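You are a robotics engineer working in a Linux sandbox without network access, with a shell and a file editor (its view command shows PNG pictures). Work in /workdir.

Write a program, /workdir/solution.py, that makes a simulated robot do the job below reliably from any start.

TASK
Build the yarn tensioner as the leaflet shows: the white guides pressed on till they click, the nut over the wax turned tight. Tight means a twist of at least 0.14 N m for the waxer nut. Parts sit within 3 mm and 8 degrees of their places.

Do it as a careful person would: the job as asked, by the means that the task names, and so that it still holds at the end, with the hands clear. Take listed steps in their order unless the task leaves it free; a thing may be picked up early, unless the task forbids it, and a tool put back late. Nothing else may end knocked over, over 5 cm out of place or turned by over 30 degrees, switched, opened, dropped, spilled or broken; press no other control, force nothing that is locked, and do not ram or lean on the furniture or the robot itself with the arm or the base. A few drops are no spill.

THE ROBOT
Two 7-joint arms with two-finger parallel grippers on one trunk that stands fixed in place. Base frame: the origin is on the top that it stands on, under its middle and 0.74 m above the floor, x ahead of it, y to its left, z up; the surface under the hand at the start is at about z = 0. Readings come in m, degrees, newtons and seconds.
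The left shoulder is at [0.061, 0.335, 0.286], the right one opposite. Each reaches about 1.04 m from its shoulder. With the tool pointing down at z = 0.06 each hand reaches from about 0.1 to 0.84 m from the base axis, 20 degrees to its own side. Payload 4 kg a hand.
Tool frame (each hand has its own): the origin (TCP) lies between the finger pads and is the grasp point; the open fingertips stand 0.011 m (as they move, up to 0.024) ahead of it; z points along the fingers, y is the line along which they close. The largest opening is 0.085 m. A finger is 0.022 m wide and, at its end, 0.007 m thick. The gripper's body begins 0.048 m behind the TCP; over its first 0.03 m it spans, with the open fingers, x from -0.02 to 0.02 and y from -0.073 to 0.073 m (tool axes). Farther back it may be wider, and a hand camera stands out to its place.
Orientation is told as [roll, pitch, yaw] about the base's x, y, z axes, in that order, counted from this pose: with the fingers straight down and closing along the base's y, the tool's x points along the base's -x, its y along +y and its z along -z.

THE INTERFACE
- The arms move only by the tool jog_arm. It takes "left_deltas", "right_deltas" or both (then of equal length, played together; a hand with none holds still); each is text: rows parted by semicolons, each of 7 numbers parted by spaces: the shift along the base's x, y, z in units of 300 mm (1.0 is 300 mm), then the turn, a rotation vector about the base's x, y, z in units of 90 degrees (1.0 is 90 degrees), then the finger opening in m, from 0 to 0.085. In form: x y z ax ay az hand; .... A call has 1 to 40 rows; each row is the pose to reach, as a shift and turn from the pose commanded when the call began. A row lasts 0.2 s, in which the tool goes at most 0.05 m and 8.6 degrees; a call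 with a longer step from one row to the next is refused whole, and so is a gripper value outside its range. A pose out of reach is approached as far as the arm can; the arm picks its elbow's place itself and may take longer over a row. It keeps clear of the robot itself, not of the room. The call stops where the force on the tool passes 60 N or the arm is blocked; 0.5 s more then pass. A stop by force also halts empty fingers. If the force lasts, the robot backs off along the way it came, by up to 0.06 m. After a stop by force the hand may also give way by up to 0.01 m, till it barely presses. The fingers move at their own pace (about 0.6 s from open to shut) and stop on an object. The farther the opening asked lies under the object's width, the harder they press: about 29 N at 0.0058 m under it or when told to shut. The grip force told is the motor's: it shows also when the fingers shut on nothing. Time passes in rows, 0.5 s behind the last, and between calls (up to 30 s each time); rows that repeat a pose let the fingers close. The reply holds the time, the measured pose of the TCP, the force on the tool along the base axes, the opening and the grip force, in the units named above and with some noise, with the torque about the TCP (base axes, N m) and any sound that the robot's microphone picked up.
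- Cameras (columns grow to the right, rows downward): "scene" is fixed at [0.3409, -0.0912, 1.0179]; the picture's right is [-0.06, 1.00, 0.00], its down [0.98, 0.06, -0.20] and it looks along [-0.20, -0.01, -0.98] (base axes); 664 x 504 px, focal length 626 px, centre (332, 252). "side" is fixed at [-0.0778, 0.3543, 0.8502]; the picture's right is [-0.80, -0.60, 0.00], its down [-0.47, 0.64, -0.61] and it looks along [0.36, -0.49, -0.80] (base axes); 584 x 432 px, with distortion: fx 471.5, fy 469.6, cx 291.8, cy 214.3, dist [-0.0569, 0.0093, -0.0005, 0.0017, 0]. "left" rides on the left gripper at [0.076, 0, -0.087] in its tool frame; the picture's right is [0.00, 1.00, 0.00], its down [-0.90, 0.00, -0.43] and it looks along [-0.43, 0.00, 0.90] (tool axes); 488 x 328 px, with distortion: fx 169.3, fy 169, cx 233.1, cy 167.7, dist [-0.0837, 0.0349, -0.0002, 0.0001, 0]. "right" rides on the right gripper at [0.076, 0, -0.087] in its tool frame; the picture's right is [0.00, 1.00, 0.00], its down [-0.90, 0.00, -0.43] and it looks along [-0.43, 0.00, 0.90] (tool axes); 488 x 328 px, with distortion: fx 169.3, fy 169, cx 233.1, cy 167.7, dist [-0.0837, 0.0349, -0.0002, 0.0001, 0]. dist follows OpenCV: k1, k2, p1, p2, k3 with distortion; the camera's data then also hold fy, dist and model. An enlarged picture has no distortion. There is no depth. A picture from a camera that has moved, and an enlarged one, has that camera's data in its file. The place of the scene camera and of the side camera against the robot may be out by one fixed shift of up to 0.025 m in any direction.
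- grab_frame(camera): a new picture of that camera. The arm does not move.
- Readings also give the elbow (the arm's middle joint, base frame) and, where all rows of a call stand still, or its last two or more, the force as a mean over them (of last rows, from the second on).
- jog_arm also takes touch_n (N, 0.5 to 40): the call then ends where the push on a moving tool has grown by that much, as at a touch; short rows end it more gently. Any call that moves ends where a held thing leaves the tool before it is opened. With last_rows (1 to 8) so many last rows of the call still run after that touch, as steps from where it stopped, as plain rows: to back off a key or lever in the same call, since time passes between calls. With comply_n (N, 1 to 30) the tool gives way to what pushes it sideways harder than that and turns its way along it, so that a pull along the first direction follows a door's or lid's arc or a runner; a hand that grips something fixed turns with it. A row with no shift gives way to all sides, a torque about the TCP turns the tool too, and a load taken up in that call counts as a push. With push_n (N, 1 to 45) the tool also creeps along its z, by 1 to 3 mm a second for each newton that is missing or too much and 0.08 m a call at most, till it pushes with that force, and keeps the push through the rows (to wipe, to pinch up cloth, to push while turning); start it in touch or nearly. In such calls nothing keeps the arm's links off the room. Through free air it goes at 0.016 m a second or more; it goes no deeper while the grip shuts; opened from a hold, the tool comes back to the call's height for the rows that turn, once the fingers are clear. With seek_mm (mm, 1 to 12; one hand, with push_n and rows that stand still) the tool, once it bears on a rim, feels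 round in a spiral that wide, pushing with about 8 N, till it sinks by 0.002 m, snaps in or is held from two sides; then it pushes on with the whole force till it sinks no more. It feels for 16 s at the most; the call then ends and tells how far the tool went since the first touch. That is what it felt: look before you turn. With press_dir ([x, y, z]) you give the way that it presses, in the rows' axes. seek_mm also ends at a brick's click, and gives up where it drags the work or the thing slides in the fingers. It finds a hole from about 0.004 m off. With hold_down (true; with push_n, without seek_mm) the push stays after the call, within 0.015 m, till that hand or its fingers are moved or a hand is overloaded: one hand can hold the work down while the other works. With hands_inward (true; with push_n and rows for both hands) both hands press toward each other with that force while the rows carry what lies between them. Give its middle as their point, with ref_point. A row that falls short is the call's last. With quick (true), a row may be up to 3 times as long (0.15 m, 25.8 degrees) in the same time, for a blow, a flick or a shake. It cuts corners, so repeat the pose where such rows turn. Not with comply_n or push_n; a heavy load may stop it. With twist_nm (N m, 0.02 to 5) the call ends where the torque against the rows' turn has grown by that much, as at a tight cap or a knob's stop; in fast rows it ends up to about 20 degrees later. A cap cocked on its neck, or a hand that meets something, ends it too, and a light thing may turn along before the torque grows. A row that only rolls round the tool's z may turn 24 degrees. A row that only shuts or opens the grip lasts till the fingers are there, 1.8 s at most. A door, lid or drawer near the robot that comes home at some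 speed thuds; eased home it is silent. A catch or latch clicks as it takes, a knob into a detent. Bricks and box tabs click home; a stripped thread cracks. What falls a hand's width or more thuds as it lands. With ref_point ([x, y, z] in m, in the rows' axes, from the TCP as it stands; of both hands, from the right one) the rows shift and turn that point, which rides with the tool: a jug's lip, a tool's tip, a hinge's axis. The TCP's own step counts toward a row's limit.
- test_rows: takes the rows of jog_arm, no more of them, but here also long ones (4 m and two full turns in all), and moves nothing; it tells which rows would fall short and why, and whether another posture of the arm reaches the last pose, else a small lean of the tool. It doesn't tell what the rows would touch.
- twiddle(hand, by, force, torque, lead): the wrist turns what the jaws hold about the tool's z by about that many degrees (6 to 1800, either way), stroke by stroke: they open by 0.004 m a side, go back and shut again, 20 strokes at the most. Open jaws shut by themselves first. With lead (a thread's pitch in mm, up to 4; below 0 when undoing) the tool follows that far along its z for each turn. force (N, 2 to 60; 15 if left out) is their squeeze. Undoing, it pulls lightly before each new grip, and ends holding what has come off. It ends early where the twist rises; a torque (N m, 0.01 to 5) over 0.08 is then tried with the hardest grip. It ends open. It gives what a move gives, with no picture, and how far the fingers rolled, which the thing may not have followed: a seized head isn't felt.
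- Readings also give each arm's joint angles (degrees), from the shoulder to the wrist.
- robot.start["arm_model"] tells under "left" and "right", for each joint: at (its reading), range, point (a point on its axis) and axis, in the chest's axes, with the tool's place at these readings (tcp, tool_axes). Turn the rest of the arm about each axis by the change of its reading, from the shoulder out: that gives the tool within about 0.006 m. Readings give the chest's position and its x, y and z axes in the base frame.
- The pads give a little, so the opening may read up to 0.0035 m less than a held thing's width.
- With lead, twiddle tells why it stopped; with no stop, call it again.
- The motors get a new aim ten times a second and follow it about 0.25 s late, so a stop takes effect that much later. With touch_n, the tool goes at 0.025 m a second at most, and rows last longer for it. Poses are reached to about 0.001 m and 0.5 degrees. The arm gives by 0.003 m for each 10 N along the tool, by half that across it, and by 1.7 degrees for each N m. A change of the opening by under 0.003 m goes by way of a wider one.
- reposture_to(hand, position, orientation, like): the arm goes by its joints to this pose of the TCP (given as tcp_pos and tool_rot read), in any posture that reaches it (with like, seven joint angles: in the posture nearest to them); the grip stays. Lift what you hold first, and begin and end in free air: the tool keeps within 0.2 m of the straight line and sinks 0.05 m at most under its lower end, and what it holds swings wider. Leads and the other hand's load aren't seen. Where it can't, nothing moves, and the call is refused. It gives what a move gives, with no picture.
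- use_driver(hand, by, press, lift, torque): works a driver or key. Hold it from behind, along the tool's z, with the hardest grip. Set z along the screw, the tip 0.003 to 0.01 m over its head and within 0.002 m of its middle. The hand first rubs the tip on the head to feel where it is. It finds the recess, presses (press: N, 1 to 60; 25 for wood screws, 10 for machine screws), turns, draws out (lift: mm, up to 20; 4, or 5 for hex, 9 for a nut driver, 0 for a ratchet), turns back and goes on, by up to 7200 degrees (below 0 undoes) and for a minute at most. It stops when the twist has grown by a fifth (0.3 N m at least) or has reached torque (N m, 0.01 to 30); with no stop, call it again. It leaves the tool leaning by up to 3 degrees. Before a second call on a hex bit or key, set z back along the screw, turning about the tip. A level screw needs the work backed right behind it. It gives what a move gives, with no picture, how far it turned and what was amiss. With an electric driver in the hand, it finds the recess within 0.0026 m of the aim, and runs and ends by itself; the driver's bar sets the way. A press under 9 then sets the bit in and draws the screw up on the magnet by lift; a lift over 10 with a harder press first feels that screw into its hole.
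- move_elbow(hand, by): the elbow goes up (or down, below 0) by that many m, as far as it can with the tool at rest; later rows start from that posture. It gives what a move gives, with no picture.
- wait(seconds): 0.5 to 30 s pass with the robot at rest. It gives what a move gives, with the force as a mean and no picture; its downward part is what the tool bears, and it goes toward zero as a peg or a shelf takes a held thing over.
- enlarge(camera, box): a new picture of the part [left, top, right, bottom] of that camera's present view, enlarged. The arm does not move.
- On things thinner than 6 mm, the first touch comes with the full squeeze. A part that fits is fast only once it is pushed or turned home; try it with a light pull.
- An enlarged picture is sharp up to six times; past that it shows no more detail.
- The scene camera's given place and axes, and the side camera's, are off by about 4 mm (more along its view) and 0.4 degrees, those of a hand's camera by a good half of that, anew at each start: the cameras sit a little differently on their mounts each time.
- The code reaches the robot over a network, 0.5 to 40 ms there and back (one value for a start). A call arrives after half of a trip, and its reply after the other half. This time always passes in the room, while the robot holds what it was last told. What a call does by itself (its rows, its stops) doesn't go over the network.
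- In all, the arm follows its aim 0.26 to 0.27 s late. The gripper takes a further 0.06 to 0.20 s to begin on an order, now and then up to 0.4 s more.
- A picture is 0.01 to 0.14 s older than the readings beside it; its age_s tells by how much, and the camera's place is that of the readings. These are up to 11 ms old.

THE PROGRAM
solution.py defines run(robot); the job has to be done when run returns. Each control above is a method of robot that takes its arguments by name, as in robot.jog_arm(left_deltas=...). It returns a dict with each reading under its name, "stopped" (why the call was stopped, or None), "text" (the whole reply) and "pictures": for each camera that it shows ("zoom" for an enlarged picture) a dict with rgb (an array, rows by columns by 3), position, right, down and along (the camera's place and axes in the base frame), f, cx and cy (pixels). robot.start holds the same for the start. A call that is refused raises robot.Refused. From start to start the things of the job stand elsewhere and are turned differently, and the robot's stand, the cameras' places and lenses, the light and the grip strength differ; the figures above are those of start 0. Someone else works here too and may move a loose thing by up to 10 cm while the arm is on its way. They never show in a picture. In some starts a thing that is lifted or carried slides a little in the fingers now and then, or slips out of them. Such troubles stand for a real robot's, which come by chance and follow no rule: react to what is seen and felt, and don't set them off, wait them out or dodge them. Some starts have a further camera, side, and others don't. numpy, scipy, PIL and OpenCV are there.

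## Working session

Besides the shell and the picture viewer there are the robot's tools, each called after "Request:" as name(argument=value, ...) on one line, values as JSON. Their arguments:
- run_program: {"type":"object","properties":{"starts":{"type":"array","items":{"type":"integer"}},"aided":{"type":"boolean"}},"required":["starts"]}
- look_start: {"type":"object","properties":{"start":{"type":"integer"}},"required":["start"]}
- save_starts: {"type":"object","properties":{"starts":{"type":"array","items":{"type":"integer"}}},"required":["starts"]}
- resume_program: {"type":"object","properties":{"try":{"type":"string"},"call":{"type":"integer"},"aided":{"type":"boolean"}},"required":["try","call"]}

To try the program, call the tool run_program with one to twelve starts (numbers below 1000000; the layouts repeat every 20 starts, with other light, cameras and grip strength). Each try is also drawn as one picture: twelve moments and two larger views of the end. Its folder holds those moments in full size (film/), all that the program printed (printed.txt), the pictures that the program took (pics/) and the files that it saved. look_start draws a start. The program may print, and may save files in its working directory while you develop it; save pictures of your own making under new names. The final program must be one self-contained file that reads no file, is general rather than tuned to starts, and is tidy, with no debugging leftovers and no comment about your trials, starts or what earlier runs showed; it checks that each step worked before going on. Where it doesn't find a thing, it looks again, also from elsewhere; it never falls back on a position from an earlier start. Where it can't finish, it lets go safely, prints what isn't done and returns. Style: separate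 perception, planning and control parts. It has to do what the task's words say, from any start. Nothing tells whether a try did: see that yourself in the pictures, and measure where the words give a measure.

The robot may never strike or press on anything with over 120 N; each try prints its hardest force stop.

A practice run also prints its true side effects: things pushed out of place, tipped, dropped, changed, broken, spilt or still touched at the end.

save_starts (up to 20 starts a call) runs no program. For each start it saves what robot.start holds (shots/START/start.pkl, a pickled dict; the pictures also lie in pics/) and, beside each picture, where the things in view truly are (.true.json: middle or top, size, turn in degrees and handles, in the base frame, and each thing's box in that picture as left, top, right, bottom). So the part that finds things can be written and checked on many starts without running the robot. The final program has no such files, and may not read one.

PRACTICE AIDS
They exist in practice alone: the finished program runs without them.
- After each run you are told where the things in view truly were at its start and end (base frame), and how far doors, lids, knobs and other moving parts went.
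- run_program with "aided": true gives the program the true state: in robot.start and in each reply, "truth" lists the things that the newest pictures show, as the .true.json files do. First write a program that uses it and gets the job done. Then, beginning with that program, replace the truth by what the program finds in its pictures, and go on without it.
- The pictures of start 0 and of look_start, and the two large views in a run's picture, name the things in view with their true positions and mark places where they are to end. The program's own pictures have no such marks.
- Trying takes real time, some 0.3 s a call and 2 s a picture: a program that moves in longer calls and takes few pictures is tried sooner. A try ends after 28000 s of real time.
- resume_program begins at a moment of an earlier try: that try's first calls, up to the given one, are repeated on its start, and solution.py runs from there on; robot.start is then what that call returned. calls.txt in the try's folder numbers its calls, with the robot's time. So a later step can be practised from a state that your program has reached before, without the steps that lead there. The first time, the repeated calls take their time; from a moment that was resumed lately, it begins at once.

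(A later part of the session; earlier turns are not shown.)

```bash
cd /workdir/dev; cat e_plan.py
```

```text
def facing(yaw, lean=0.0):
    """The tool pointing down with its camera toward yaw; lean lifts the camera's side."""
    return turn(UP, yaw) @ turn([0, 1, 0], -lean) @ np.diag([1.0, -1.0, -1.0])


def between(start, goal, step):
    """Poses on the straight way to goal, at most step apart, without start."""
    twist = twist_between(start, goal)
    count = int(max(1, np.ceil(np.linalg.norm(twist[:3]) / step - 1e-6),
                    np.ceil(np.degrees(np.linalg.norm(twist[3:])) / ROW_TURN)))
    return [nudged(start, twist * (i + 1) / count) for i in range(count)]


@lru_cache(maxsize=None)
def holds(kind, pitch):
    """The ways for the pads to hold a part across its width, pitched so far off its axis.

    They are (cost, tool pose in the part's frame) pairs, best first; the pads close along y."""
    low, high = np.array(kind.band) * MM
    band, tip = np.outer(np.linspace(low, high, 61), UP), fingertip(kind.width)
    R, way, found = facing(0, pitch), np.sign(pitch) or 1.0, []
    corners = np.array([[-11 * MM, 0, tip], [11 * MM, 0, tip]]) @ R.T
    span = np.ptp(corners[:, 0])
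    reaches = [span / 2] + [span - 4 * MM, kind.body.radius - 1.7 * MM, 6 * MM] * bool(pitch)
    for reach, height in product(reaches, (1.5, 2.2, 3, 4.5, 6, 7, 8.5, 11, 15, 20)):
        tool = Pose(np.array([way * (reach - np.max(way * corners[:, 0])), 0,
                              kind.body.bottom + height * MM - corners[:, 2].min()]), R)
        x, _, z = tool.local(band).T
        covered = (np.abs(x) < 10.5 * MM) & (z < tip) & (z > tip - 37 * MM)
        length = covered.mean() * (high - low)
        if length > 5.4 * MM:
            found.append((16 * MM / min(length, 20 * MM) + 60 * abs(x[covered].mean())
                          - 5 * height * MM, tool))
    return sorted(found, key=lambda hold: hold[0])


def end_holds(kind, side):
    """The ways for the pads to pinch a part from end to end, told as by holds()."""
    R, tip = frame_about([1, 0, 0], [0, side, 0]), fingertip(2 * kind.body.top)
    depths = kind.body.radius - 2.5 * MM, kind.body.radius / 2, 1 * MM
    found = [(1 + 0.3 * i + 100 * abs(aside), Pose(R @ [aside, 0, depth - tip], R))
             for i, depth in enumerate(depths) for aside in np.array([0, 4, -4, 8, -8]) * MM]
    return sorted(found, key=lambda hold: hold[0])


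@dataclass
class Grip:
    """A family of grasps on a part: each of the holds at each of the spins about its axis."""
    cost: float
    holds: list
    spins: list


def grips_on(part, endwise=False):
    """The families of grasps on a part, cheapest first; those from end to end only if asked."""
    kind, grips, flips = part.kind, [], [IDENTITY]
    if kind.reversible and part.pose.axis[2] < 0.5:
        flips.append(Pose(np.zeros(3), turn([1, 0, 0], 180)))
    for flip in flips:
        pose = part.pose @ flip
        level = np.cross(UP, pose.axis) if abs(pose.axis[2]) < 0.995 else pose.R[:, 1]
        first = np.degrees(np.arctan2(-level @ pose.R[:, 0], level @ pose.R[:, 1]))
        spins = [flip @ spun(first + spin) for spin in np.arange(0, 360, YAW_STEP)]
        grips += [Grip(abs(pitch) / 20 + 0.3 * (pitch < 0), holds(kind, pitch), spins)
                  for pitch in PITCHES if holds(kind, pitch)]
        if endwise and abs(pose.axis[2]) < 0.85:
            grips += [Grip(8.0, end_holds(kind, side), spins) for side in (1, -1)]
    return sorted(grips, key=lambda grip: grip.cost)


@lru_cache(maxsize=None)
def hand_skin(opening):
    """Points on the fingers and on the rest of the hand, in the tool frame."""
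    blocks = finger_blocks(opening)
    return (np.concatenate([block.skin(5.6 * MM) for block in blocks[:4]]),
            np.concatenate([block.skin(12 * MM) for block in (*blocks[4:], *HAND_BODY)]))


def above(height):
    """The function that raises a tool pose."""
    return lambda tool: tool.shifted(UP * height)


def before(distance):
    """The function that draws a grasp back the way that the hand comes to it."""
    return lambda tool: tool.shifted(unit(UP - tool.axis) * distance)


def too_flat(tools):
    """Infinite for each tool pose that leans too far to work with, else zero."""
    return np.where(angle_between([tool.axis for tool in tools], -UP) > STEEPEST_TILT, np.inf, 0.0)


def about(axis, degrees, sink=0.0):
    """The motion that turns clockwise about the upright line through a point, and sinks."""
    return Pose(axis - UP * sink, turn(UP, -degrees)) @ IDENTITY.shifted(-axis)


@dataclass
class Transfer:
    """One hand's way to take a part and put it elsewhere.

    grasp is the tool's pose in the part's frame. load is the part in the tool frame, where one
    that is alike at both ends may be counted the other way round. goal is where the tool lets go.
    """
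    hand: str
    part: Part
    grasp: Pose
    opening: float
    load: Part
    goal: Pose
    cost: float


class Planner:
    """Finds poses and routes for one arm that keep clear of the scene and of the parked arm.

    hindrances are tool poses that the arm was sent to in vain."""

    def __init__(self, hand, kinematics, hindrances, scene):
        self.hand, self.kinematics, self.hindrances = hand, kinematics, hindrances
        self.scene, self.neighbour, self.side = scene, [], np.sign(kinematics.shoulder[1])
        poses = [Pose(kinematics.shoulder * [1, 1, 0] + 0.2 * heading(way) + 0.44 * UP, facing(way))
                 for way in self.side * np.arange(75, -16, -15)]
        self.park = poses[np.argmax(self.room_for(poses, OPEN, scene.room()))]

    def parked_body(self):
        """The arm at its parking place, as obstacles for the other one."""
        elbow, wrist, _, _ = (row[0] for row in self.kinematics.forward(self.joints([self.park])))
        solids = [(block, self.park) for block in (*finger_blocks(OPEN), *HAND_BODY)]
        for a, b in ((self.kinematics.shoulder, elbow), (elbow, wrist), (wrist, self.park.p)):
            end = np.linalg.norm(b - a) / MM + (45 if b is not self.park.p else -130)
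            solids.append((Lathe([(0, -45), (50, -45), (50, end), (0, end)]),
                           Pose(a, frame_about(b - a))))
        return [(solid, pose, 15 * MM) for solid, pose in solids]

    def joints(self, tools):
        return self.kinematics.inverse([tool.p for tool in tools], [tool.R for tool in tools])

    def strain(self, tools):
        """How awkward each tool pose is for the arm; infinite where it is out of reach."""
        margins = self.kinematics.margin(self.joints(tools))
        crossing = np.maximum([-self.side * tool.p[1] - 0.05 for tool in tools], 0)
        strain = np.maximum(1 - margins / EASY_MARGINS, 0).sum(axis=1) + 4 * crossing
        return np.where(np.all(margins > LEAST_MARGINS, axis=1), strain, np.inf)

    def room_for(self, tools, opening, obstacles, load=None):
        """The clearance of the arm, its hand and its load at each tool pose."""
        elbow, wrist, p, R = self.kinematics.forward(self.joints(tools))
        obstacles, (fingers, body) = obstacles + self.neighbour, hand_skin(round(opening, 3))
        feet = [(ARM_FOOT, at, KEEP_OUT) for at in self.scene.feet]
        upper = self.kinematics.shoulder * 0.6 + elbow * 0.4
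        links = np.concatenate([np.linspace(a, b, 10, axis=1) for a, b in (
            (upper, elbow), (elbow, wrist), (wrist, p - 0.17 * R[:, :, 2]))], axis=1)
        least = clearance(obstacles, links, LINK_RADIUS)
        clouds = [(fingers, 0.0, obstacles), (body, 3 * MM, obstacles + feet),
                  (PALM, LINK_RADIUS, feet)] + ([(load.skin[::2], 0.0, obstacles)] if load else [])
        for cloud, radius, solids in clouds:
            least = clearance(solids, p[:, None] + cloud @ np.swapaxes(R, 1, 2), radius, least)
        for pose in self.hindrances:
            apart = np.linalg.norm(p - pose.p, axis=1) + 1.5 * MM * turn_size(R, pose.R)
            least = np.minimum(least, apart - HINDRANCE_SIZE)
        return least

    def _ranked(self, tools, costs, ways, obstacles, limit=np.inf, slack=0.0):
        """Yields the index and cost of each tool pose whose ways are all free, cheapest first.

        Each way is a function that gives a pose for a tool pose, and the opening there; slack is
        how much of the obstacles' gaps may be used up."""
        costs = costs + self.strain(tools)
        order = [i for i in np.argsort(costs) if costs[i] < limit]
        for batch in np.split(np.array(order, int), [2, 8, 24]):
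            for way, opening in ways:
                if len(batch):
                    batch = batch[np.isfinite(self.strain([way(tools[i]) for i in batch]))]
                if len(batch):
                    batch = batch[self.room_for([way(tools[i]) for i in batch], opening,
                                                obstacles) > -slack]
            yield from zip(batch, costs[batch])

    def take(self, part, grasps, limit, slack):
        """The best of these grasps (tool poses in the part's frame), as (index, cost, opening)."""
        pose = self.scene.resting(part.kind, part.pose)
        pose = pose if abs(pose.p[2] - part.pose.p[2]) < 4.5 * MM else part.pose
        tools, width = [pose @ grasp for grasp in grasps], Part(part.kind, grasps[0].inverse()).span
        axes = np.array([tool.R[2, 1:] for tool in tools])
        costs = 2.5 * (1 + axes[:, 1]) + 1.5 * np.abs(axes[:, 0]) + too_flat(tools)
        for failed in self.scene.failed_grasps:
            if np.linalg.norm(failed.p - pose.p) < 0.035:
                costs += 2.0 * (np.abs([tool.R[:, 1] @ failed.R[:, 1] for tool in tools]) > 0.9)
        tips = np.array(list(product((-11 * MM, 11 * MM), (-width / 2, width / 2),
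                                     [fingertip(width)])))
        tips = np.array([tool.apply(tips) for tool in tools])
        costs[clearance(self.scene.ground(), tips) < -slack] = np.inf
        for play, extra in ((16 * MM, 0.0), (7 * MM - slack, 0.5)):
            ways = [(above(0), width), (above(LIFT), width)] + [
                (before(back), width + play) for back in (0, 0.012, 0.028, HOVER)]
            for index, cost in self._ranked(tools, costs + extra, ways,
                                            self.scene.obstacles(but=part), limit, slack):
                return index, cost, width + play
        return None

    def can_take(self, part, grip, slack):
        return any(self.take(part, [spin @ hold for spin in grip.spins], np.inf, slack)
                   for _, hold in grip.holds)

    def put(self, load, tools, rise, slack):
        """The best of these tool poses for letting the load go, with its cost, or None.

        The hand comes straight down from rise above, and leaves the same way."""
        ways = [(above(0), load.span)] + [(above(height), load.span + LET_GO_PLAY)
                                          for height in (0, 0.015, 0.04, rise)]
        ranked = self._ranked(tools, too_flat(tools), ways, self.scene.obstacles(), slack=slack)
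        return next(((tools[index], cost) for index, cost in ranked), None)

    def turning(self, seat, tool, slack):
        """Tool poses clockwise round the seated nut from this one, and how awkward each is."""
        axis = (self.scene.bed @ seat.pose).p
        tools = [about(axis, yaw) @ tool for yaw in range(0, 360, YAW_STEP)]
        strain = self.strain(tools) + too_flat(tools)
        strain += self.strain([tool.shifted(UP * (seat.travel + HOVER)) for tool in tools])
        free = np.flatnonzero(np.isfinite(strain))
        if len(free):
            gaps = self.room_for([tools[i] for i in free], NUT.width + LET_GO_PLAY,
                                 self.scene.obstacles())
            strain[free[gaps < 1 * MM - slack]] = np.inf
        return tools, strain

    def free_turn(self, seat, tool):
        """How many degrees of a stroke the hand has room for, from this pose at the seated nut."""
        strain = self.turning(seat, tool, 3 * MM)[1][1:LONGEST_STROKE + 1]
        return YAW_STEP * int(np.cumprod(np.isfinite(strain)).sum())

    def fitting(self, seat, load, slack=0.0):
        """The tool pose that sets the load in its seat, and its cost; None if there is none.

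        For the nut it is the pose from which the best stroke begins. Loose-fitting parts may be
        let go a little above their seats."""
        home, grasp = self.scene.bed @ seat.pose, load.pose.inverse()
        if seat.kind is NUT:
            tools, strain = self.turning(seat, home @ grasp, slack)
            cost, first = min((np.roll(strain, -i)[:steps + 1].mean() + 12 / steps, i)
                              for i in range(len(tools)) for steps in range(3, LONGEST_STROKE + 1))
            return (tools[first], cost) if np.isfinite(cost) else None
        yaws = np.arange(0, 360, 90 if seat.kind is WAX else YAW_STEP)
        for drop in (0.0,) if seat.kind is GUIDE else sorted({0.6 * MM, 2.5 * MM, 3 * slack} - {0}):
            tools = [(home @ spun(yaw) @ grasp).shifted(UP * drop) for yaw in yaws]
            best = self.put(load, tools, seat.travel + SIGHTING, slack * (seat.kind is GUIDE))
            if best:
                return best[0], best[1] + 150 * drop
        return None

    def setting_down(self, load, rest, slack=0.0):
        """The tool pose that sets the load down along the axis of rest, and its cost."""
        across = UP if load.endwise else np.cross([0, 1, 0], load.pose.axis)
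        grasp = Pose(load.pose.p, frame_about(load.pose.axis, across)).inverse()
        return self.put(load, [rest @ spun(spin) @ grasp
                               for spin in np.arange(0, 360, 2 * YAW_STEP)], HOVER, slack)

    def transfer(self, part, grips, placing, limit=np.inf, slack=0.0):
        """The cheapest way to take a part and let it go as placing(planner, load) finds, or None.

        A family of grasps is first tried drawn back from the part, where it needs less room."""
        best = None
        for grip in grips:
            least, clear = grip.holds[0]
            clear = clear.shifted(-clear.axis * 0.02)
            spare = limit - grip.cost - least
            if spare <= 0 or not self.take(part, [s @ clear for s in grip.spins], spare, slack):
                continue
            if part.kind is not WAX and not placing(self, Part(part.kind, clear.inverse())):
                continue
            for cost, hold in grip.holds:
                found = self._transfer_by(part, grip.spins, hold, placing, grip.cost + cost, limit,
                                          slack)
                if found:
                    best, limit = found, found.cost
                    break
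        return best

    def _transfer_by(self, part, spins, hold, placing, cost, limit, slack):
        """The transfer by one hold, or None; the wax roll's spin counts at both of its ends."""
        spins, kind = list(spins), part.kind
        for _ in range(6 if kind is WAX else 1):
            taken = self.take(part, [spin @ hold for spin in spins], limit - cost, slack)
            if not taken:
                break
            spin = spins.pop(taken[0])
            load = Part(kind, hold.inverse() @ Pose(np.zeros(3), frame_about(
                UP, spin.R[0] if kind is WAX else [1, 0, 0])))
            placed = placing(self, load)
            if placed and cost + taken[1] + placed[1] < limit and all(
                    self._leads_to(stop, taken[2])
                    for stop in (before(HOVER)(part.pose @ spin @ hold), above(HOVER)(placed[0]))):
                return Transfer(self.hand, part, spin @ hold, taken[2], load, placed[0],
                                cost + taken[1] + placed[1])
        return None

    def viewpoint(self, camera, point, distance, start, wish):
        """The tool pose that best aims the camera (given in the tool frame) at a point.

        wish tells how much it costs to look from each direction. Returns (pose, cost) or None."""
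        tools = [Pose(point - R @ (camera.p + distance * camera.axis), R)
                 for yaw, lean in product(range(0, 360, 20), (-30, -15, 0, 15, 30, 50, 70))
                 for R in [facing(yaw, lean)]]
        costs = wish(-np.array([tool.R @ camera.axis for tool in tools]))
        costs += np.nan_to_num(np.abs(self.joints(tools) - self.joints([start])).max(axis=1)) / 300
        costs += [20 * max(0.12 - tool.p[0], 0) for tool in tools]
        ways, best = [(above(-0.012), OPEN), (above(0), OPEN)], None
        for spare, extra in ((ROUTE_GAPS[0], 0.0), (0.0, 1.0)):
            ranked = self._ranked(tools, costs + extra, ways, self.scene.obstacles(),
                                  best[1] if best else np.inf, -spare)
            best = next(((tools[index], cost) for index, cost in islice(ranked, 12)
                         if self._leads_to(tools[index], OPEN)), best)
        return best

    def _leads_to(self, tool, opening):
        """Whether a plain route joins a pose to the parking place, and so to all such poses."""
        return self._plain_route(self.park, tool, opening, None, ROUTE_GAPS[-1]) is not None

    def route(self, start, goal, opening, load=None):
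        """Tool poses, a row apart, on a free way between two poses; None if there is none."""
        def plain(a, b):
            paths = (self._plain_route(a, b, opening, load, gap) for gap in ROUTE_GAPS)
            return next((path for path in paths if path is not None), None)

        if (direct := plain(start, goal)) is not None:
            return direct
        if (out := plain(start, self.park)) and (back := plain(self.park, goal)):
            return out + back
        return self._roundabout_route(start, goal, opening, load, ROUTE_GAPS[-1])

    def _plain_route(self, start, goal, opening, load, gap):
        """A way up, across and down again, if need be by the free space before the robot."""
        detours = [[Pose(np.array([0.33, self.side * y, 0.3]), facing(0))] for y in (0.3, 0.1)]
        for detour, height in product([[]] + detours, (0.0, 0.1, 0.14, 0.2, 0.27, 0.34)):
            first, last = (pose.shifted(UP * max(height - pose.p[2], 0)) for pose in (start, goal))
            path = self._through([start, first, *detour, last, goal], opening, load, gap)
            if path is not None:
                return path
        return None

    def _roundabout_route(self, start, goal, opening, load, gap):
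        """The shortest way found by free poses that are strewn round both ends and between."""
        random, middle = np.random.default_rng(0), Pose(np.array([0.3, 0, 0.25]), facing(0))
        stops = [nudged(pose, random.normal([0, 0, size / 2, 0, 0, 0],
                                            size * np.array([1, 1.5, 1, 2, 2, 8])))
                 for pose, size in [*product((start, goal), (0.025, 0.05, 0.1)), (middle, 0.15)]
                 for _ in range(60)]
        stops = [stop for stop, strain in zip(stops, self.strain(stops)) if np.isfinite(strain)]
        gaps = self.room_for(stops, opening, self.scene.obstacles(), load)
        stops = [start, goal] + [stop for stop, room in zip(stops, gaps) if room > gap]
        joints = self.joints(stops) * [3, 3, 2, 2, 1, 1, 0.5]
        lengths = np.nan_to_num(1 + np.linalg.norm(joints[:, None] - joints, axis=2) ** 1.2)
        legs = {}
        for _ in range(150):
            onward, chain = dijkstra(lengths, indices=1, return_predecessors=True)[1], [0]
            while chain[-1] > 1 or chain == [0]:
                chain.append(onward[chain[-1]])
            if chain[-1] < 0:
                break
            for a, b in zip(chain, chain[1:]):
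                if (a, b) not in legs:
                    legs[a, b] = self._through([stops[a], stops[b]], opening, load, gap)
                if legs[a, b] is None:
                    lengths[a, b] = lengths[b, a] = 0
                    break
            else:
                return [pose for leg in zip(chain, chain[1:]) for pose in legs[leg]]
        return None

    def _through(self, stops, opening, load, gap):
        """Tool poses, a row apart, from stop to stop; None if they are not free."""
        joints = self.joints(stops)
        if np.isnan(joints).any():
            return None
        path = [pose for a, b in zip(joints, joints[1:])
                for pose in self._leg(a, b, CARRY_STEP if load else TRAVEL_STEP)]
        return path if self._is_free(stops[:1] + path, opening, load, gap) else None

    def _leg(self, start, goal, step):
        """Tool poses along the straight way between two sets of joint angles, then a pause."""
        _, _, p, R = self.kinematics.forward(np.linspace(start, goal, 60))
        rows = np.maximum(np.linalg.norm(np.diff(p, axis=0), axis=1) / step,
                          turn_size(R[1:], R[:-1]) / ROW_TURN)
        rows = np.concatenate([[0], np.cumsum(rows)])
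        marks = np.linspace(0, rows[-1], int(np.ceil(rows[-1] - 1e-3)) + 1)[1:]
        shares = np.interp(marks, rows, np.linspace(0, 1, 60))
        if not len(shares):
            return []
        _, _, p, R = self.kinematics.forward(start + np.outer([*shares, 1.0], goal - start))
        return [Pose(*pair) for pair in zip(p, R)]

    def _is_free(self, path, opening, load, gap):
        """Whether a path keeps a gap; near its ends, as much room as they have is enough."""
        poses = path[:1] + [pose for a, b in zip(path, path[1:])
                            for pose in (nudged(a, twist_between(a, b) / 2), b)]
        if np.isnan(self.joints(poses)).any():
            return False
        steps = [np.linalg.norm(twist_between(a, b) * LEVER) for a, b in zip(poses, poses[1:])]
        gone, obstacles = np.concatenate([[0], np.cumsum(steps)]), self.scene.obstacles()
        ends = self.room_for([path[0], path[-1]], opening, obstacles, load)
        wanted = np.minimum(ends[0] + 0.12 * gone, ends[1] + 0.12 * (gone[-1] - gone))
        wanted = np.minimum(wanted, gap) - 1.5 * MM
        return all((self.room_for(poses[i::4], opening, obstacles, load) > wanted[i::4]).all()
                   for i in range(min(4, len(poses))))


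def planners_for(arms, scene):
    planners = {hand: Planner(hand, arm.kinematics, arm.hindrances, scene)
                for hand, arm in arms.items()}
    for hand, other in (HANDS, HANDS[::-1]):
        planners[hand].neighbour = planners[other].parked_body()
    return planners


def free_spots(scene, near):
    """Level places with room for a part, within reach of both arms, nearest to a point first."""
    spots = np.array([[x, y, 0.0] for x, y in product(np.arange(0.2, 0.5, 0.025),
                                                      np.arange(-0.3, 0.31, 0.025))])
    things = [item for item in scene.obstacles() if item[0] not in (BENCH, BOARD)]
    room = clearance(things, spots[:, None] + UP * 0.012, enough=0.08)
    for board in scene.boards:
        edge = np.abs(board.local(spots)[:, :2]) - BOARD.half[:2]
        room[np.abs(edge.max(axis=1)) < 0.035] = 0
    costs = np.linalg.norm((spots - near)[:, :2], axis=1) + 5 * (0.08 - room) + np.abs(spots[:, 1])
    chosen = []
    for i in np.argsort(costs):
        if room[i] > 0.04 and all(np.linalg.norm(spots[i] - spot) > 0.07 for spot in chosen):
            chosen.append(spots[i])
    return chosen[:5]


def resting_places(scene, kind, near):
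    """Poses in which a part can be left on a free spot: upright, on its side or upside down."""
    spots = free_spots(scene, near)
    poses = [IDENTITY.shifted(spot) for spot in spots]
    poses += [Pose(spot, frame_about(heading(way), UP))
              for spot, way in product(spots[:2], (90, -90, 135, -135, 45, -45))]
    poses += [Pose(spot, TOOL_DOWN) for spot in spots[:2] if not kind.reversible]
    return [scene.resting(kind, pose) for pose in poses]


def cheapest_transfer(planners, part, grips, placing, active, slack=0.0):
    """The cheapest transfer of either arm; the active one keeps the job if it is nearly as good."""
    other = HANDS[1 - HANDS.index(active)]
    own = planners[active].transfer(part, grips[active], placing, slack=slack)
    limit = own.cost - 0.3 if own else np.inf
    return planners[other].transfer(part, grips[other], placing, limit, slack) or own


def plan_fitting(planners, part, seat, active):
    """A transfer that takes the part straight to its seat, or None."""
    return cheapest_transfer(planners, part, dict.fromkeys(HANDS, grips_on(part)),
                             lambda planner, load: planner.fitting(seat, load), active)


def plan_relay(planners, part, seat, active):
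    """A transfer that sets the part down where it can be taken to its seat from, or None.

    Failing that, it is one to any free spot, and at last one in which the fingers scrape by."""
    scene = planners[active].scene
    rests = resting_places(scene, part.kind, (part.pose.p + (scene.bed @ seat.pose).p) / 2)
    for slack in (0.0, SLACK):
        grips = {hand: [grip for grip in grips_on(part, endwise=True) if planner.can_take(
            part, grip, slack)] for hand, planner in planners.items()}
        fallback = None
        for rest in rests:
            found = cheapest_transfer(planners, part, grips, lambda planner, load:
                                      planner.setting_down(load, rest), active, slack)
            if found and plan_fitting(planners, Part(part.kind, rest), seat, active):
                return found
            fallback = fallback or found
        if fallback:
            return fallback
    return None
```

```bash
cd /workdir/dev; cat f_control.py z_dev.py replay.py
```

```text
# ======================================================================================
# Control
# ======================================================================================

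SQUEEZE = 8 * MM
GIVE = 0.3 * MM  # for each newton along the tool
FINE_STEP, SLOW_STEP = 1 * MM, 4 * MM


class Mishap(Exception):
    """A step went wrong in a way that another try may mend."""


class Astray(Mishap):
    """An arm did not get where it was sent."""


class Link:
    """The robot's calls; keeps the newest readings and counts the snaps that were heard."""

    def __init__(self, robot):
        self.robot, self.readings, self.snaps = robot, dict(robot.start), 0

    def call(self, name, **arguments):
        try:
            reply = getattr(self.robot, name)(**arguments)
        except self.robot.Refused as refusal:
            raise Mishap(f"{name} was refused: {refusal}") from refusal
        self.readings.update(reply)
        self.snaps += any(word in str(reply.get("heard", "")) for word in ("snap", "click"))
        return reply


class Arm:
    """One arm with its gripper and camera.

    Rows count from the commanded pose, which the robot does not tell, so it is tracked as aim.
    load is the part between the fingers, with its pose in the tool frame. hindrances are the last
    few poses that the tool was sent to in vain."""

    def __init__(self, link, hand):
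        self.link, self.hand, self.mount = link, hand, Mount()
        start = link.robot.start
        self.kinematics = Kinematics(start["arm_model"][hand], start["chest position"])
        self.aim, self.opening, self.load, self.dropped_at = self.pose, OPEN, None, None
        self.hindrances = deque(maxlen=4)
        self.lens = start["pictures"][hand]
        self.camera = self.pose.inverse() @ camera_pose(self.lens)

    def reading(self, name):
        return np.array(self.link.readings[f"{self.hand}_{name}"])

    @property
    def pose(self):
        turned = Rotation.from_euler("xyz", self.reading("tool_rot"), degrees=True)
        return Pose(self.reading("tcp_pos"), turned.as_matrix() @ TOOL_DOWN)

    @property
    def width(self):
        return float(self.reading("gripper_width"))

    def follow(self, path, **guards):
        """Moves the tool through poses, one a row; tells whether it got to the end unstopped."""
        for first in range(0, len(path), 40):
            poses = path[first:first + 40]
            rows = ";".join(" ".join(f"{value:.5f}" for value in (
                *twist_between(self.aim, pose) / np.repeat([0.3, np.pi / 2], 3), self.opening))
                for pose in poses)
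            reply = self.link.call("jog_arm", **{f"{self.hand}_deltas": rows}, **guards)
            stopped = reply["stopped"] or ""
            self.aim = self._nearest([self.aim] + poses) if stopped else poses[-1]
            if self.load and ("left the tool" in stopped or self.width < self.load.span - 5.5 * MM):
                name, self.load, self.dropped_at = self.load.kind.name, None, self.pose.p
                raise Mishap(f"the {name} has left the {self.hand} fingers")
            if stopped:
                return False
        return True

    def _nearest(self, path):
        """The pose on a path that the stopped tool has got to."""
        measured, lever = self.pose, np.repeat([1, 0.05], 3)
        poses = [nudged(a, twist_between(a, b) * share) for a, b in zip(path, path[1:])
                 for share in np.linspace(0, 1, 17)]
        best = min(poses, key=lambda pose: np.linalg.norm(twist_between(pose, measured) * lever))
        return best if np.linalg.norm(best.p - measured.p) < 3 * MM else measured

    def glide(self, goal, step=0.015, **guards):
        """Moves the tool in a straight line."""
        return self.follow(between(self.aim, goal, step), **guards)

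    def travel(self, path):
        """Moves the tool through free air till it rests at the path's end."""
        arrived = self.follow(path + path[-1:])
        error = twist_between(self.aim, self.pose)
        astray = np.linalg.norm(error[:3]) > 2.5 * MM or np.linalg.norm(error[3:]) > np.radians(1.2)
        self.aim = nudged(self.aim, error * (1.0 if astray else 0.25))
        if not arrived or np.linalg.norm(error * LEVER) > 8 * MM:
            self.give_up(path)

    def give_up(self, path):
        """Notes where on a path the tool got no farther."""
        self.aim = self.pose
        gaps = [np.linalg.norm(twist_between(pose, self.aim) * LEVER) for pose in path]
        ahead = path[min(np.argmin(gaps) + 1, len(path) - 1)]
        self.hindrances.append(between(self.aim, ahead, 0.02)[0])
        raise Astray(f"the {self.hand} arm did not get where it was sent")

    def shift(self, goal, step=0.015):
        """Travels in a straight line."""
        self.travel(between(self.aim, goal, step) + [goal])

    def rise_to(self, height):
        """Goes straight up to a height, if it is lower, or as far as the arm reaches."""
        if self.aim.p[2] < height:
            with suppress(Astray):
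                self.shift(above(height - self.aim.p[2])(self.aim))

    def reposture(self, goal):
        """Goes to a pose by the joints, into the posture that the planner reckons with."""
        turned = Rotation.from_matrix(goal.R @ TOOL_DOWN.T).as_euler("xyz", degrees=True)
        like = self.kinematics.inverse(goal.p, goal.R)[0]
        reply = self.link.call("reposture_to", hand=self.hand, position=goal.p.tolist(),
                               orientation=turned.tolist(), like=like.tolist())
        self.aim = self.pose if reply["stopped"] else goal

    def posture_error(self):
        """How far the elbow (m) and the joints (degrees) are from the planner's posture."""
        planned = self.kinematics.inverse(self.aim.p, self.aim.R)
        elbow = self.kinematics.forward(planned)[0][0]
        return (np.linalg.norm(elbow - self.reading("elbow")),
                np.abs(planned[0] - self.reading("joint angles")).max())

    def raise_elbow(self):
        self.link.call("move_elbow", hand=self.hand, by=0.2)

    def open(self, opening):
        """Lets go, and sees that the fingers have got that wide."""
        self.opening, self.load = min(opening, OPEN), None
        for _ in range(3):
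            self.follow([self.aim])
            if abs(self.width - self.opening) < 3 * MM:
                return
        raise Mishap(f"the {self.hand} fingers do not open")

    def close_on(self, load):
        """Grips a part (given in the tool frame), and sees that something that wide is there."""
        self.opening = load.span - SQUEEZE
        for _ in range(3):
            self.follow([self.aim])
            if self.reading("grip_force") > 8 or self.width < self.opening + 2 * MM:
                break
        if not -3.8 * MM < self.width - load.span < 2.5 * MM:
            raise Mishap(f"the {self.hand} fingers did not get the {load.kind.name}")
        self.load = load

    def bearing(self):
        """The upward force on the tool, as a mean over a moment of rest."""
        self.link.call("wait", seconds=0.5)
        return self.reading("mean force")[2]

    def ease(self):
        """Backs off upward till the tool no longer presses."""
        self.glide(above(max(self.bearing(), 0) * GIVE)(self.aim))

    def is_held_down(self):
        """Whether what the fingers hold withstands a light pull."""
        start = self.aim
        free = self.glide(above(5 * MM)(start), FINE_STEP / 2, touch_n=1.8)
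        if not free:
            self.glide(start, FINE_STEP)
        return not free

    def twist(self, axis):
        """The clockwise torque that the tool was last read to exert about an upright axis."""
        return (self.reading("moment") + np.cross(self.pose.p - axis, self.reading("ft_force")))[2]

    def picture(self, box):
        """An enlarged picture of a box of the camera's view."""
        reply = self.link.call("enlarge", camera=self.hand, box=[int(round(edge)) for edge in box])
        return View(reply["pictures"]["zoom"], self.mount, self.pose, self.width)

    def look(self, point, zoom):
        """An enlarged picture around a point."""
        x, y, z = (self.pose @ self.camera).local(point)
        size = np.array(self.lens["rgb"].shape[1::-1])
        middle = [self.lens["cx"], self.lens["cy"]] + self.lens["f"] * np.array([x, y]) / z
        half = size / zoom / 2
        middle = np.clip(middle, half, size - half)
        return self.picture([*(middle - half), *(middle + half)])


# ---- development wrapper ----
import pickle as _pk, time as _tm, traceback as _tb, builtins as _bi
np.set_printoptions(precision=2, suppress=True, linewidth=200)
_LOG = []; _F = [None]; _J = [None]; _DEPTH = [0]
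def _say(*a):
    t = _J[0].link.readings['time_s'] if _J[0] else 0
    _bi.print(f"{t:6.1f} #{len(_LOG):<4d}" + ' ' * _DEPTH[0], *a, file=_F[0], flush=True)
def _s(x):
    if isinstance(x, Pose):
        return f"<{(x.p*1e3).round(1)} z{x.axis} x{np.degrees(np.arctan2(x.R[1,0],x.R[0,0])):.1f}>"
    if isinstance(x, Part): return f"{x.kind.name}{_s(x.pose)}c{x.credibility:.2f}"
    if isinstance(x, Fit): return f"fit{_s(x.pose)}s{x.score:.2f}"
    if isinstance(x, Transfer): return f"T({x.hand} p{angle_between(x.load.pose.inverse().axis,-UP):.0f}{' END' if x.load.endwise else ''} g{_s(x.grasp)} o{x.opening*1e3:.0f} goal{_s(x.goal)} c{x.cost:.1f})"
    if isinstance(x, (Seat,)): return str(x)
    if isinstance(x, np.ndarray): return str((x*1e3).round(1))
    if isinstance(x, (list, tuple)) and len(x) and isinstance(x[0], Pose): return '[' + ' '.join(_s(y) for y in x[:2]) + ']'
    if isinstance(x, (bool, int, str, type(None))): return str(x)
    if isinstance(x, float): return f'{x:.4f}'
    return ''
def _wrap(owner, name, enter=False):
    f = owner[name] if isinstance(owner, dict) else getattr(owner, name)
    def g(*a, **k):
        if enter: _say('>', name, *[_s(x) for x in a]); _DEPTH[0] += 1
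        t = _tm.process_time()
        try: r = f(*a, **k)
        except Mishap as e:
            _say('!', name, e); raise
        finally: _DEPTH[0] -= enter
        dt = _tm.process_time() - t
        if not enter or _s(r) not in ('', 'None'): _say('=', name, _s(r), f'({dt:.0f}s)' if dt > 3 else '')
        if name == 'find_parts': _say('  loose', *['\n              ' + _s(p) for p in a[1].loose], '\n   doubt', [_s(p) for p in r[:4]])
        if name == 'calibrate': _say('  mount', a[0].arm.mount.error * 1e3, np.sqrt(np.diag(np.linalg.inv(a[0].arm.mount.information))) * 1e3)
        return r
    if isinstance(owner, dict): owner[name] = g
    else: setattr(owner, name, g)
for _n in 'find_leaflet find_boards find_bed find_parts fit_bed fit_again fit_held find_on_post plan_fitting plan_relay'.split(): _wrap(globals(), _n)
for _n in 'fill calibrate look_closely search search_bench pick lift set_down thread lower press_home screw_tight start_nut check recover inspect relay put_aside stroke'.split():
    if hasattr(Job, _n): _wrap(Job, _n, True)
for _n in 'twist is_held_down'.split(): _wrap(Arm, _n)
class _Hybrid:
    def __init__(s, robot):
        d, n = open('/workdir/tmp/resume.txt').read().split()
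        s.start, log = _pk.load(open(f'/workdir/runs/{d}/calls.pkl', 'rb')); s._log = log[:int(n)]; s._r = robot; s.Refused = robot.Refused
    def __getattr__(s, name):
        if not s._log: return getattr(s._r, name)
        def call(**k):
            n, kk, r = s._log.pop(0)
            assert n == name, ('diverged', len(_LOG), n, name)
            if isinstance(r, str): raise s.Refused(r)
            r = dict(r); r['pictures'] = {c: {**p, 'rgb': cv2.imdecode(p['rgb'], 1)} for c, p in r['pictures'].items()}
            return r
        return call
class _Spy:
    def __init__(s, robot): s._r = robot; s.start = robot.start; s.Refused = robot.Refused
    def __getattr__(s, name):
        def call(**k):
            try: r = getattr(s._r, name)(**k)
            except s.Refused as e:
                _LOG.append((name, k, str(e))); raise
            q = dict(r); q['pictures'] = {c: {**p, 'rgb': cv2.imencode('.png', p['rgb'])[1]} for c, p in r.get('pictures', {}).items()}
            _LOG.append((name, k, q))
            h = k.get('hand') or next((h for h in HANDS if h + '_deltas' in k), None)
            extra = {a: b for a, b in k.items() if a.endswith('_n') or a.endswith('_nm')}
            if h and (r.get('stopped') or r.get('heard') or extra or name == 'reposture_to' or 'short' in r['text']):
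                _say('   .', name, extra, np.array(r[h + '_tcp_pos']) * 1e3, 'F', r[h + '_ft_force'], 'M', r[h + '_moment'], 'R', r[h + '_tool_rot'], r.get(h + '_mean force', ''), 'w', r[h + '_gripper_width'], r[h + '_grip_force'], (r.get('stopped') or '')[:110], r.get('heard') or '', r['text'][r['text'].find('short') - 60:][:200] if 'short' in r['text'] else '')
            elif r.get('heard'): _say('   . heard', r['heard'])
            return r
        return call
_init = Job.__init__
def _i(self, robot): _init(self, robot); _J[0] = self
Job.__init__ = _i
_go = Job.go
def _g(self, goal):
    _go(self, goal); e = self.arm.posture_error()
    if e[1] > 40: _say('   posture', self.arm.hand, e, self.arm.reading('joint angles'), self.planner.joints([self.arm.aim]))
Job.go = _g
_run = run
def run(robot, log='log.txt'):
    _F[0] = open(log, 'w'); t0 = _tm.time()
    if robot.start['time_s'] > 1: robot = _Hybrid(robot)
    try: _run(_Spy(robot))
    except Exception: _say(_tb.format_exc()); _bi.print(_tb.format_exc()[-300:])
    finally:
        _bi.print('built', len(_J[0].scene.built), 'real', round(_tm.time() - t0), 'cpu', round(_tm.process_time()))
        if log == 'log.txt': _pk.dump((robot.start, _LOG), open('calls.pkl', 'wb'))
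"""python dev/replay.py RUNDIR [upto]: replays logged replies through the present code (or the run's own with OWN=1)"""
import sys,pickle,os,cv2,numpy as np
class Done(BaseException): pass
class Fake:
    class Refused(Exception): pass
    def __init__(s,d,upto=10**9): s.start,s.log=pickle.load(open(d+'/calls.pkl','rb')); s.i=0; s.upto=upto
    def __getattr__(s,name):
        def call(**k):
            if s.i>=min(len(s.log),s.upto): raise Done('end')
            n,kk,r=s.log[s.i]
            if n!=name: raise Done(f'diverged at {s.i}: {name} vs {n}')
            s.i+=1
            if isinstance(r,str): raise s.Refused(r)
            r=dict(r); r['pictures']={c:{**p,'rgb':cv2.imdecode(p['rgb'],1)} for c,p in r['pictures'].items()}
            return r
        return call
def replay(d,upto=10**9,own=False,hook=None):
    G={}; exec(compile(open(d+'/solution.py' if own else '/workdir/solution.py').read(),'solution.py','exec'),G)
    if hook: hook(G)
    try: G['run'](Fake(d,upto),os.environ.get('RLOG','/workdir/tmp/replay.txt'))
    except Done as e: print(e)
    return G
if __name__=='__main__': replay(sys.argv[1],int(sys.argv[2]) if len(sys.argv)>2 else 10**9,bool(os.environ.get('OWN')))
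```

```bash
cd /workdir/dev; sed -n 1,300p g_job.py
```

```text
# ======================================================================================
# The job
# ======================================================================================

TRIES = 12
SNUG, TIGHT, TWIST_NOISE = 0.07, 0.14, 0.03  # N m
TIGHTENING_STEP = 1.5
THREAD_PITCH = 1 * MM
INNER_STATIONS = ((0.24, -25), (0.24, 0), (0.38, 0))
OUTER_STATIONS = ((0.38, 15), (0.24, 0), (0.24, -25))


class Job:
    """Builds the tensioner step by step. One arm works at a time while the other is parked."""

    def __init__(self, robot):
        self.link = Link(robot)
        self.arms = {hand: Arm(self.link, hand) for hand in HANDS}
        self.scene = Scene([IDENTITY.shifted(arm.kinematics.shoulder * [1, 1, 0])
                            for arm in self.arms.values()])
        self.arm, self.planners = self.arms["left"], planners_for(self.arms, self.scene)
        self.doubtful, self.lost_at = [], None
        self.visited, self.secured = set(), set()

    def build(self):
        self.get_bearings()
        for seat in STEPS:
            self.fill(seat)
        for seat in self.inspect():
            self.scene.built.remove(seat)
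            self.fill(seat)

    def withdraw(self):
        """Takes the working hand out of the way."""
        for _ in range(3):
            try:
                return self.go(self.planner.park)
            except Mishap:
                self.recover()

    # Moving about

    @property
    def planner(self):
        return self.planners[self.arm.hand]

    def use(self, hand):
        if hand != self.arm.hand:
            self.go(self.planner.park)
            self.arm = self.arms[hand]

    def go(self, goal):
        """Takes the working hand to a pose by a free route."""
        arm = self.arm
        path = self.planner.route(arm.aim, goal, arm.width, arm.load)
        if path is None:
            arm.hindrances.append(goal)
            raise Mishap(f"the {arm.hand} arm has no free route")
        if path:
            arm.travel(path)
        if arm.posture_error()[0] > 0.07:
            arm.raise_elbow()

    def go_to_view(self, point, distance, wish, hands=HANDS):
        """Aims the camera of either hand at a point; wish tells the cost of each direction."""
        options = []
        for hand in [self.arm.hand] if self.arm.load else hands:
            arm = self.arms[hand]
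            found = self.planners[hand].viewpoint(arm.camera, point, distance, arm.aim, wish)
            if found:
                options.append((found[1] + 0.4 * (arm is not self.arm), hand, found[0]))
        if not options:
            raise Mishap("no hand can look at the place")
        _, hand, pose = min(options, key=lambda option: option[0])
        self.use(hand)
        if self.arm.opening < OPEN and not self.arm.load:
            self.arm.open(OPEN)
        self.go(pose)

    def look_round(self, point, distance, zooms, count=2, slant=27, hands=HANDS):
        """Pictures of a point by one hand, from several sides at about that slant."""
        views, sides = [], []

        def wish(directions):
            cost = np.abs(angle_between(directions, UP) - slant) / 20
            for side in sides:
                cost += 2.5 * np.maximum(1 - angle_between(directions, side) / (1.3 * slant), 0)
            return cost

        for _ in range(count):
            self.go_to_view(point, distance, wish, [self.arm.hand] if views else hands)
            views += [self.arm.look(point, zoom) for zoom in zooms]
            sides.append(unit(views[-1].camera.p - point))
        return views

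    # Finding things

    def get_bearings(self):
        """Finds the leaflet, the boards, the bed and the parts, and calibrates both cameras."""
        survey = self.survey_middle()
        self.planners = planners_for(self.arms, self.scene)
        for hand in HANDS:
            self.arm = self.arms[hand]
            survey += self.survey_side()
            learn_bench_colour([view for view in survey if view.mount is self.arm.mount])
            self.go(self.planner.park)
        self.scene.boards = find_boards(survey)
        self.scene.bed = find_bed(survey, self.scene)
        if not self.scene.bed:
            self.search_bench()
        for hand in HANDS[::-1]:
            self.calibrate(hand)
        self.doubtful = find_parts(survey, self.scene)

    def survey_middle(self):
        """Pictures of the middle of the bench, taken till they show the leaflet."""
        first = [arm.picture([0, 0, *arm.lens["rgb"].shape[1::-1]]) for arm in self.arms.values()]
        for arm in self.arms.values():
            arm.reposture(Pose(np.array([0.26, arm.kinematics.shoulder[1], 0.34]), facing(0)))
        views = []
        for y, height in ((0.125, 0.25), (0.2, 0.3), (0.14, 0.33)):
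            for arm in self.arms.values():
                side = np.sign(arm.kinematics.shoulder[1])
                for x, lean in INNER_STATIONS:
                    arm.shift(Pose(np.array([x, side * y, height]), facing(0, lean)), TRAVEL_STEP)
                    views += self.wide_pictures(arm)
                learn_bench_colour([view for view in views if view.mount is arm.mount])
            self.scene.leaflet = find_leaflet(first + views)
            if self.scene.leaflet:
                return views
        raise Mishap("the leaflet is not to be seen")

    def survey_side(self):
        """Pictures of the working hand's side of the bench."""
        views, side = [], np.sign(self.arm.kinematics.shoulder[1])
        y = side * max(side * self.scene.leaflet.p[1] + 0.36, 0.28)
        for x, lean in OUTER_STATIONS:
            with suppress(Mishap):
                self.go(Pose(np.array([x, y, 0.25]), facing(0, lean)))
                views += self.wide_pictures(self.arm)
        return views

    @staticmethod
    def wide_pictures(arm):
        return [arm.picture([left, 0, left + 272, 183]) for left in (0, 200)]

    def calibrate(self, hand):
        """Learns how a hand's camera sits on its mount, from pictures of the bed."""
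        mount = self.arms[hand].mount
        for _ in range(3):
            known = mount.error, mount.information
            with suppress(Mishap):
                middle = self.scene.bed.p + UP * 0.02
                views = self.look_round(middle, 0.24, (1.7, 3.5), 3, 30, [hand])
                return self.measure_bed(views, calibrate=True)
            mount.error, mount.information = known

    def measure_bed(self, views, screens=(), calibrate=False):
        """Takes the bed's pose from pictures; if they do not show it there, looks for it."""
        fit = fit_bed(views, self.scene, screens, calibrate)
        if fit.score > 0.35:
            self.scene.bed = fit.pose
            return
        self.arm.rise_to(0.2)
        found = find_bed(self.look_round(self.scene.bed.p, 0.36, [1.5], 3, 22), self.scene)
        if found:
            self.scene.bed = found
        else:
            self.search_bench()
        raise Mishap("the bed was not where it had been seen")

    def look_closely(self, point):
        """Finds out what lies at a place, and enters it in the scene; returns it, or None."""
        scene = self.scene
        scene.loose = [part for part in scene.loose if np.linalg.norm(part.pose.p - point) > 0.012]
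        kinds = [kind for kind in KINDS if any(seat.kind is kind and seat not in scene.built
                                               for seat in STEPS)]
        views = self.look_round(point, 0.2, [3.5])
        part = examine(point, views, scene, kinds, 2)
        if part and part.credibility > 0.3 and part.pose.axis[2] < 0.995:
            views += self.look_along(part)
            part = examine(part.pose.p, views, scene, kinds, 3, 4)
        if not part or part.credibility < 0.42:
            return None
        if part.kind is WAX:
            part.pose = squared(part.pose, views)
        scene.loose = [other for other in scene.loose if not part.overlaps(other)] + [part]
        return part

    def look_along(self, part):
        """Slanting pictures of both ends of a part that does not stand upright."""
        views = []
        for end in (1, -1):
            side = unit(end * unit(part.pose.axis * [1, 1, 0]) + UP)
            self.go_to_view(part.pose.p, 0.2, lambda way: angle_between(way, side) / 10,
                            [self.arm.hand])
            views.append(self.arm.look(part.pose.p, 4))
        return views

    def search(self, point):
        """Looks anew at the surroundings of a place."""
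        views = self.look_round(point * [1, 1, 0], 0.33, [1.7], 3, 22)
        before = self.scene.loose
        self.scene.loose = [part for part in before if np.linalg.norm(part.pose.p - point) > 0.13]
        self.doubtful = find_parts(views, self.scene)
        self.scene.loose += [part for part in before if self.scene.missing(part.kind) > 0
                             and not any(part.overlaps(other) for other in self.scene.loose)]

    def search_bench(self):
        """Looks anew at the whole bench."""
        views, scene = [], self.scene
        for y, x in product(scene.leaflet.p[1] + np.array([0.45, 0.15, -0.15, -0.45]),
                            (0.15, scene.leaflet.p[0] - 0.07)):
            with suppress(Mishap):
                views += self.look_round(np.array([x, y, 0.0]), 0.36, [1.5], 2, 22)
        scene.boards = max(find_boards(views), scene.boards, key=len)
        scene.bed = find_bed(views, scene) or scene.bed
        if not scene.bed:
            raise Mishap("the bed is not to be seen")
        scene.loose = []
        self.doubtful = find_parts(views, scene)

    def locate(self, seat):
        """A loose part for the seat, seen closely just now."""
        target = (self.scene.bed @ seat.pose).p
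        for stage in range(4):
            if self.lost_at is not None:
                place, self.lost_at = self.lost_at, None
                self.search(place)
            elif stage > 1:
                self.search_bench()
            known = [part for part in self.scene.loose if part.kind is seat.kind]
            known.sort(key=lambda part: np.linalg.norm(part.pose.p - target))
            for place in [part.pose.p for part in known] + self.doubtful[:2 * stage]:
                part = self.look_closely(place)
                if part and part.kind is seat.kind:
                    return part
                if not part and stage == 0:
                    self.lost_at = place
                    break
        raise Mishap(f"no {seat.kind.name} is to be found")

    # Handling parts

    def fill(self, seat):
        """Does one step of the leaflet, mending what goes wrong, till it is seen to be done."""
        for _ in range(TRIES):
            try:
                perched = self.check(seat) if seat in self.visited else None
                if perched and self.is_home(seat, perched):
                    self.scene.built.append(seat)
                    self.lost_at = None
                    return
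                self.attempt(seat, perched)
            except Mishap as mishap:
                print(f"Trouble with {seat}: {mishap}.")
                self.recover()
        raise Mishap(f"{seat} did not go on in {TRIES} tries")

    def attempt(self, seat, perched):
        """Takes a part to its seat, or to a better place if it cannot go there at once.

        perched is the part if it is on its post already, but not yet home."""
        part, snaps = perched or self.locate(seat), self.link.snaps
        transfer = plan_fitting(self.planners, part, seat, self.arm.hand)
        if not transfer:
            return self.relay(part, seat)
        if perched and seat.kind in FASTENED:
            part.pose = Pose(part.pose.p, (transfer.goal @ transfer.grasp.inverse()).R)
            self.pick(transfer)
        else:
            self.pick(transfer)
            self.lift()
            self.thread(seat)
        if seat.kind is GUIDE:
            self.press_home(seat, snaps)
        elif seat.kind is NUT:
            self.screw_tight(seat)
        self.let_go(seat.travel + SIGHTING)

    def relay(self, part, seat):
        """Puts a part on a free spot from which it can be taken to its seat."""
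        transfer = plan_relay(self.planners, part, seat, self.arm.hand)
        if not transfer:
            raise Mishap("no hand can take it where it lies")
        self.pick(transfer)
        self.lift()
        self.set_down([transfer.goal @ transfer.load.pose])

    def pick(self, transfer):
        """Closes the fingers on a loose part, after a last look at it."""
        part = transfer.part
        self.use(transfer.hand)
        arm = self.arm
        self.lost_at = part.pose.p
        self.go(before(HOVER)(part.pose @ transfer.grasp))
        pose = fit_again(part, arm.look(part.pose.p, 4), self.scene)
        self.scene.loose = [other for other in self.scene.loose if other is not part]
```

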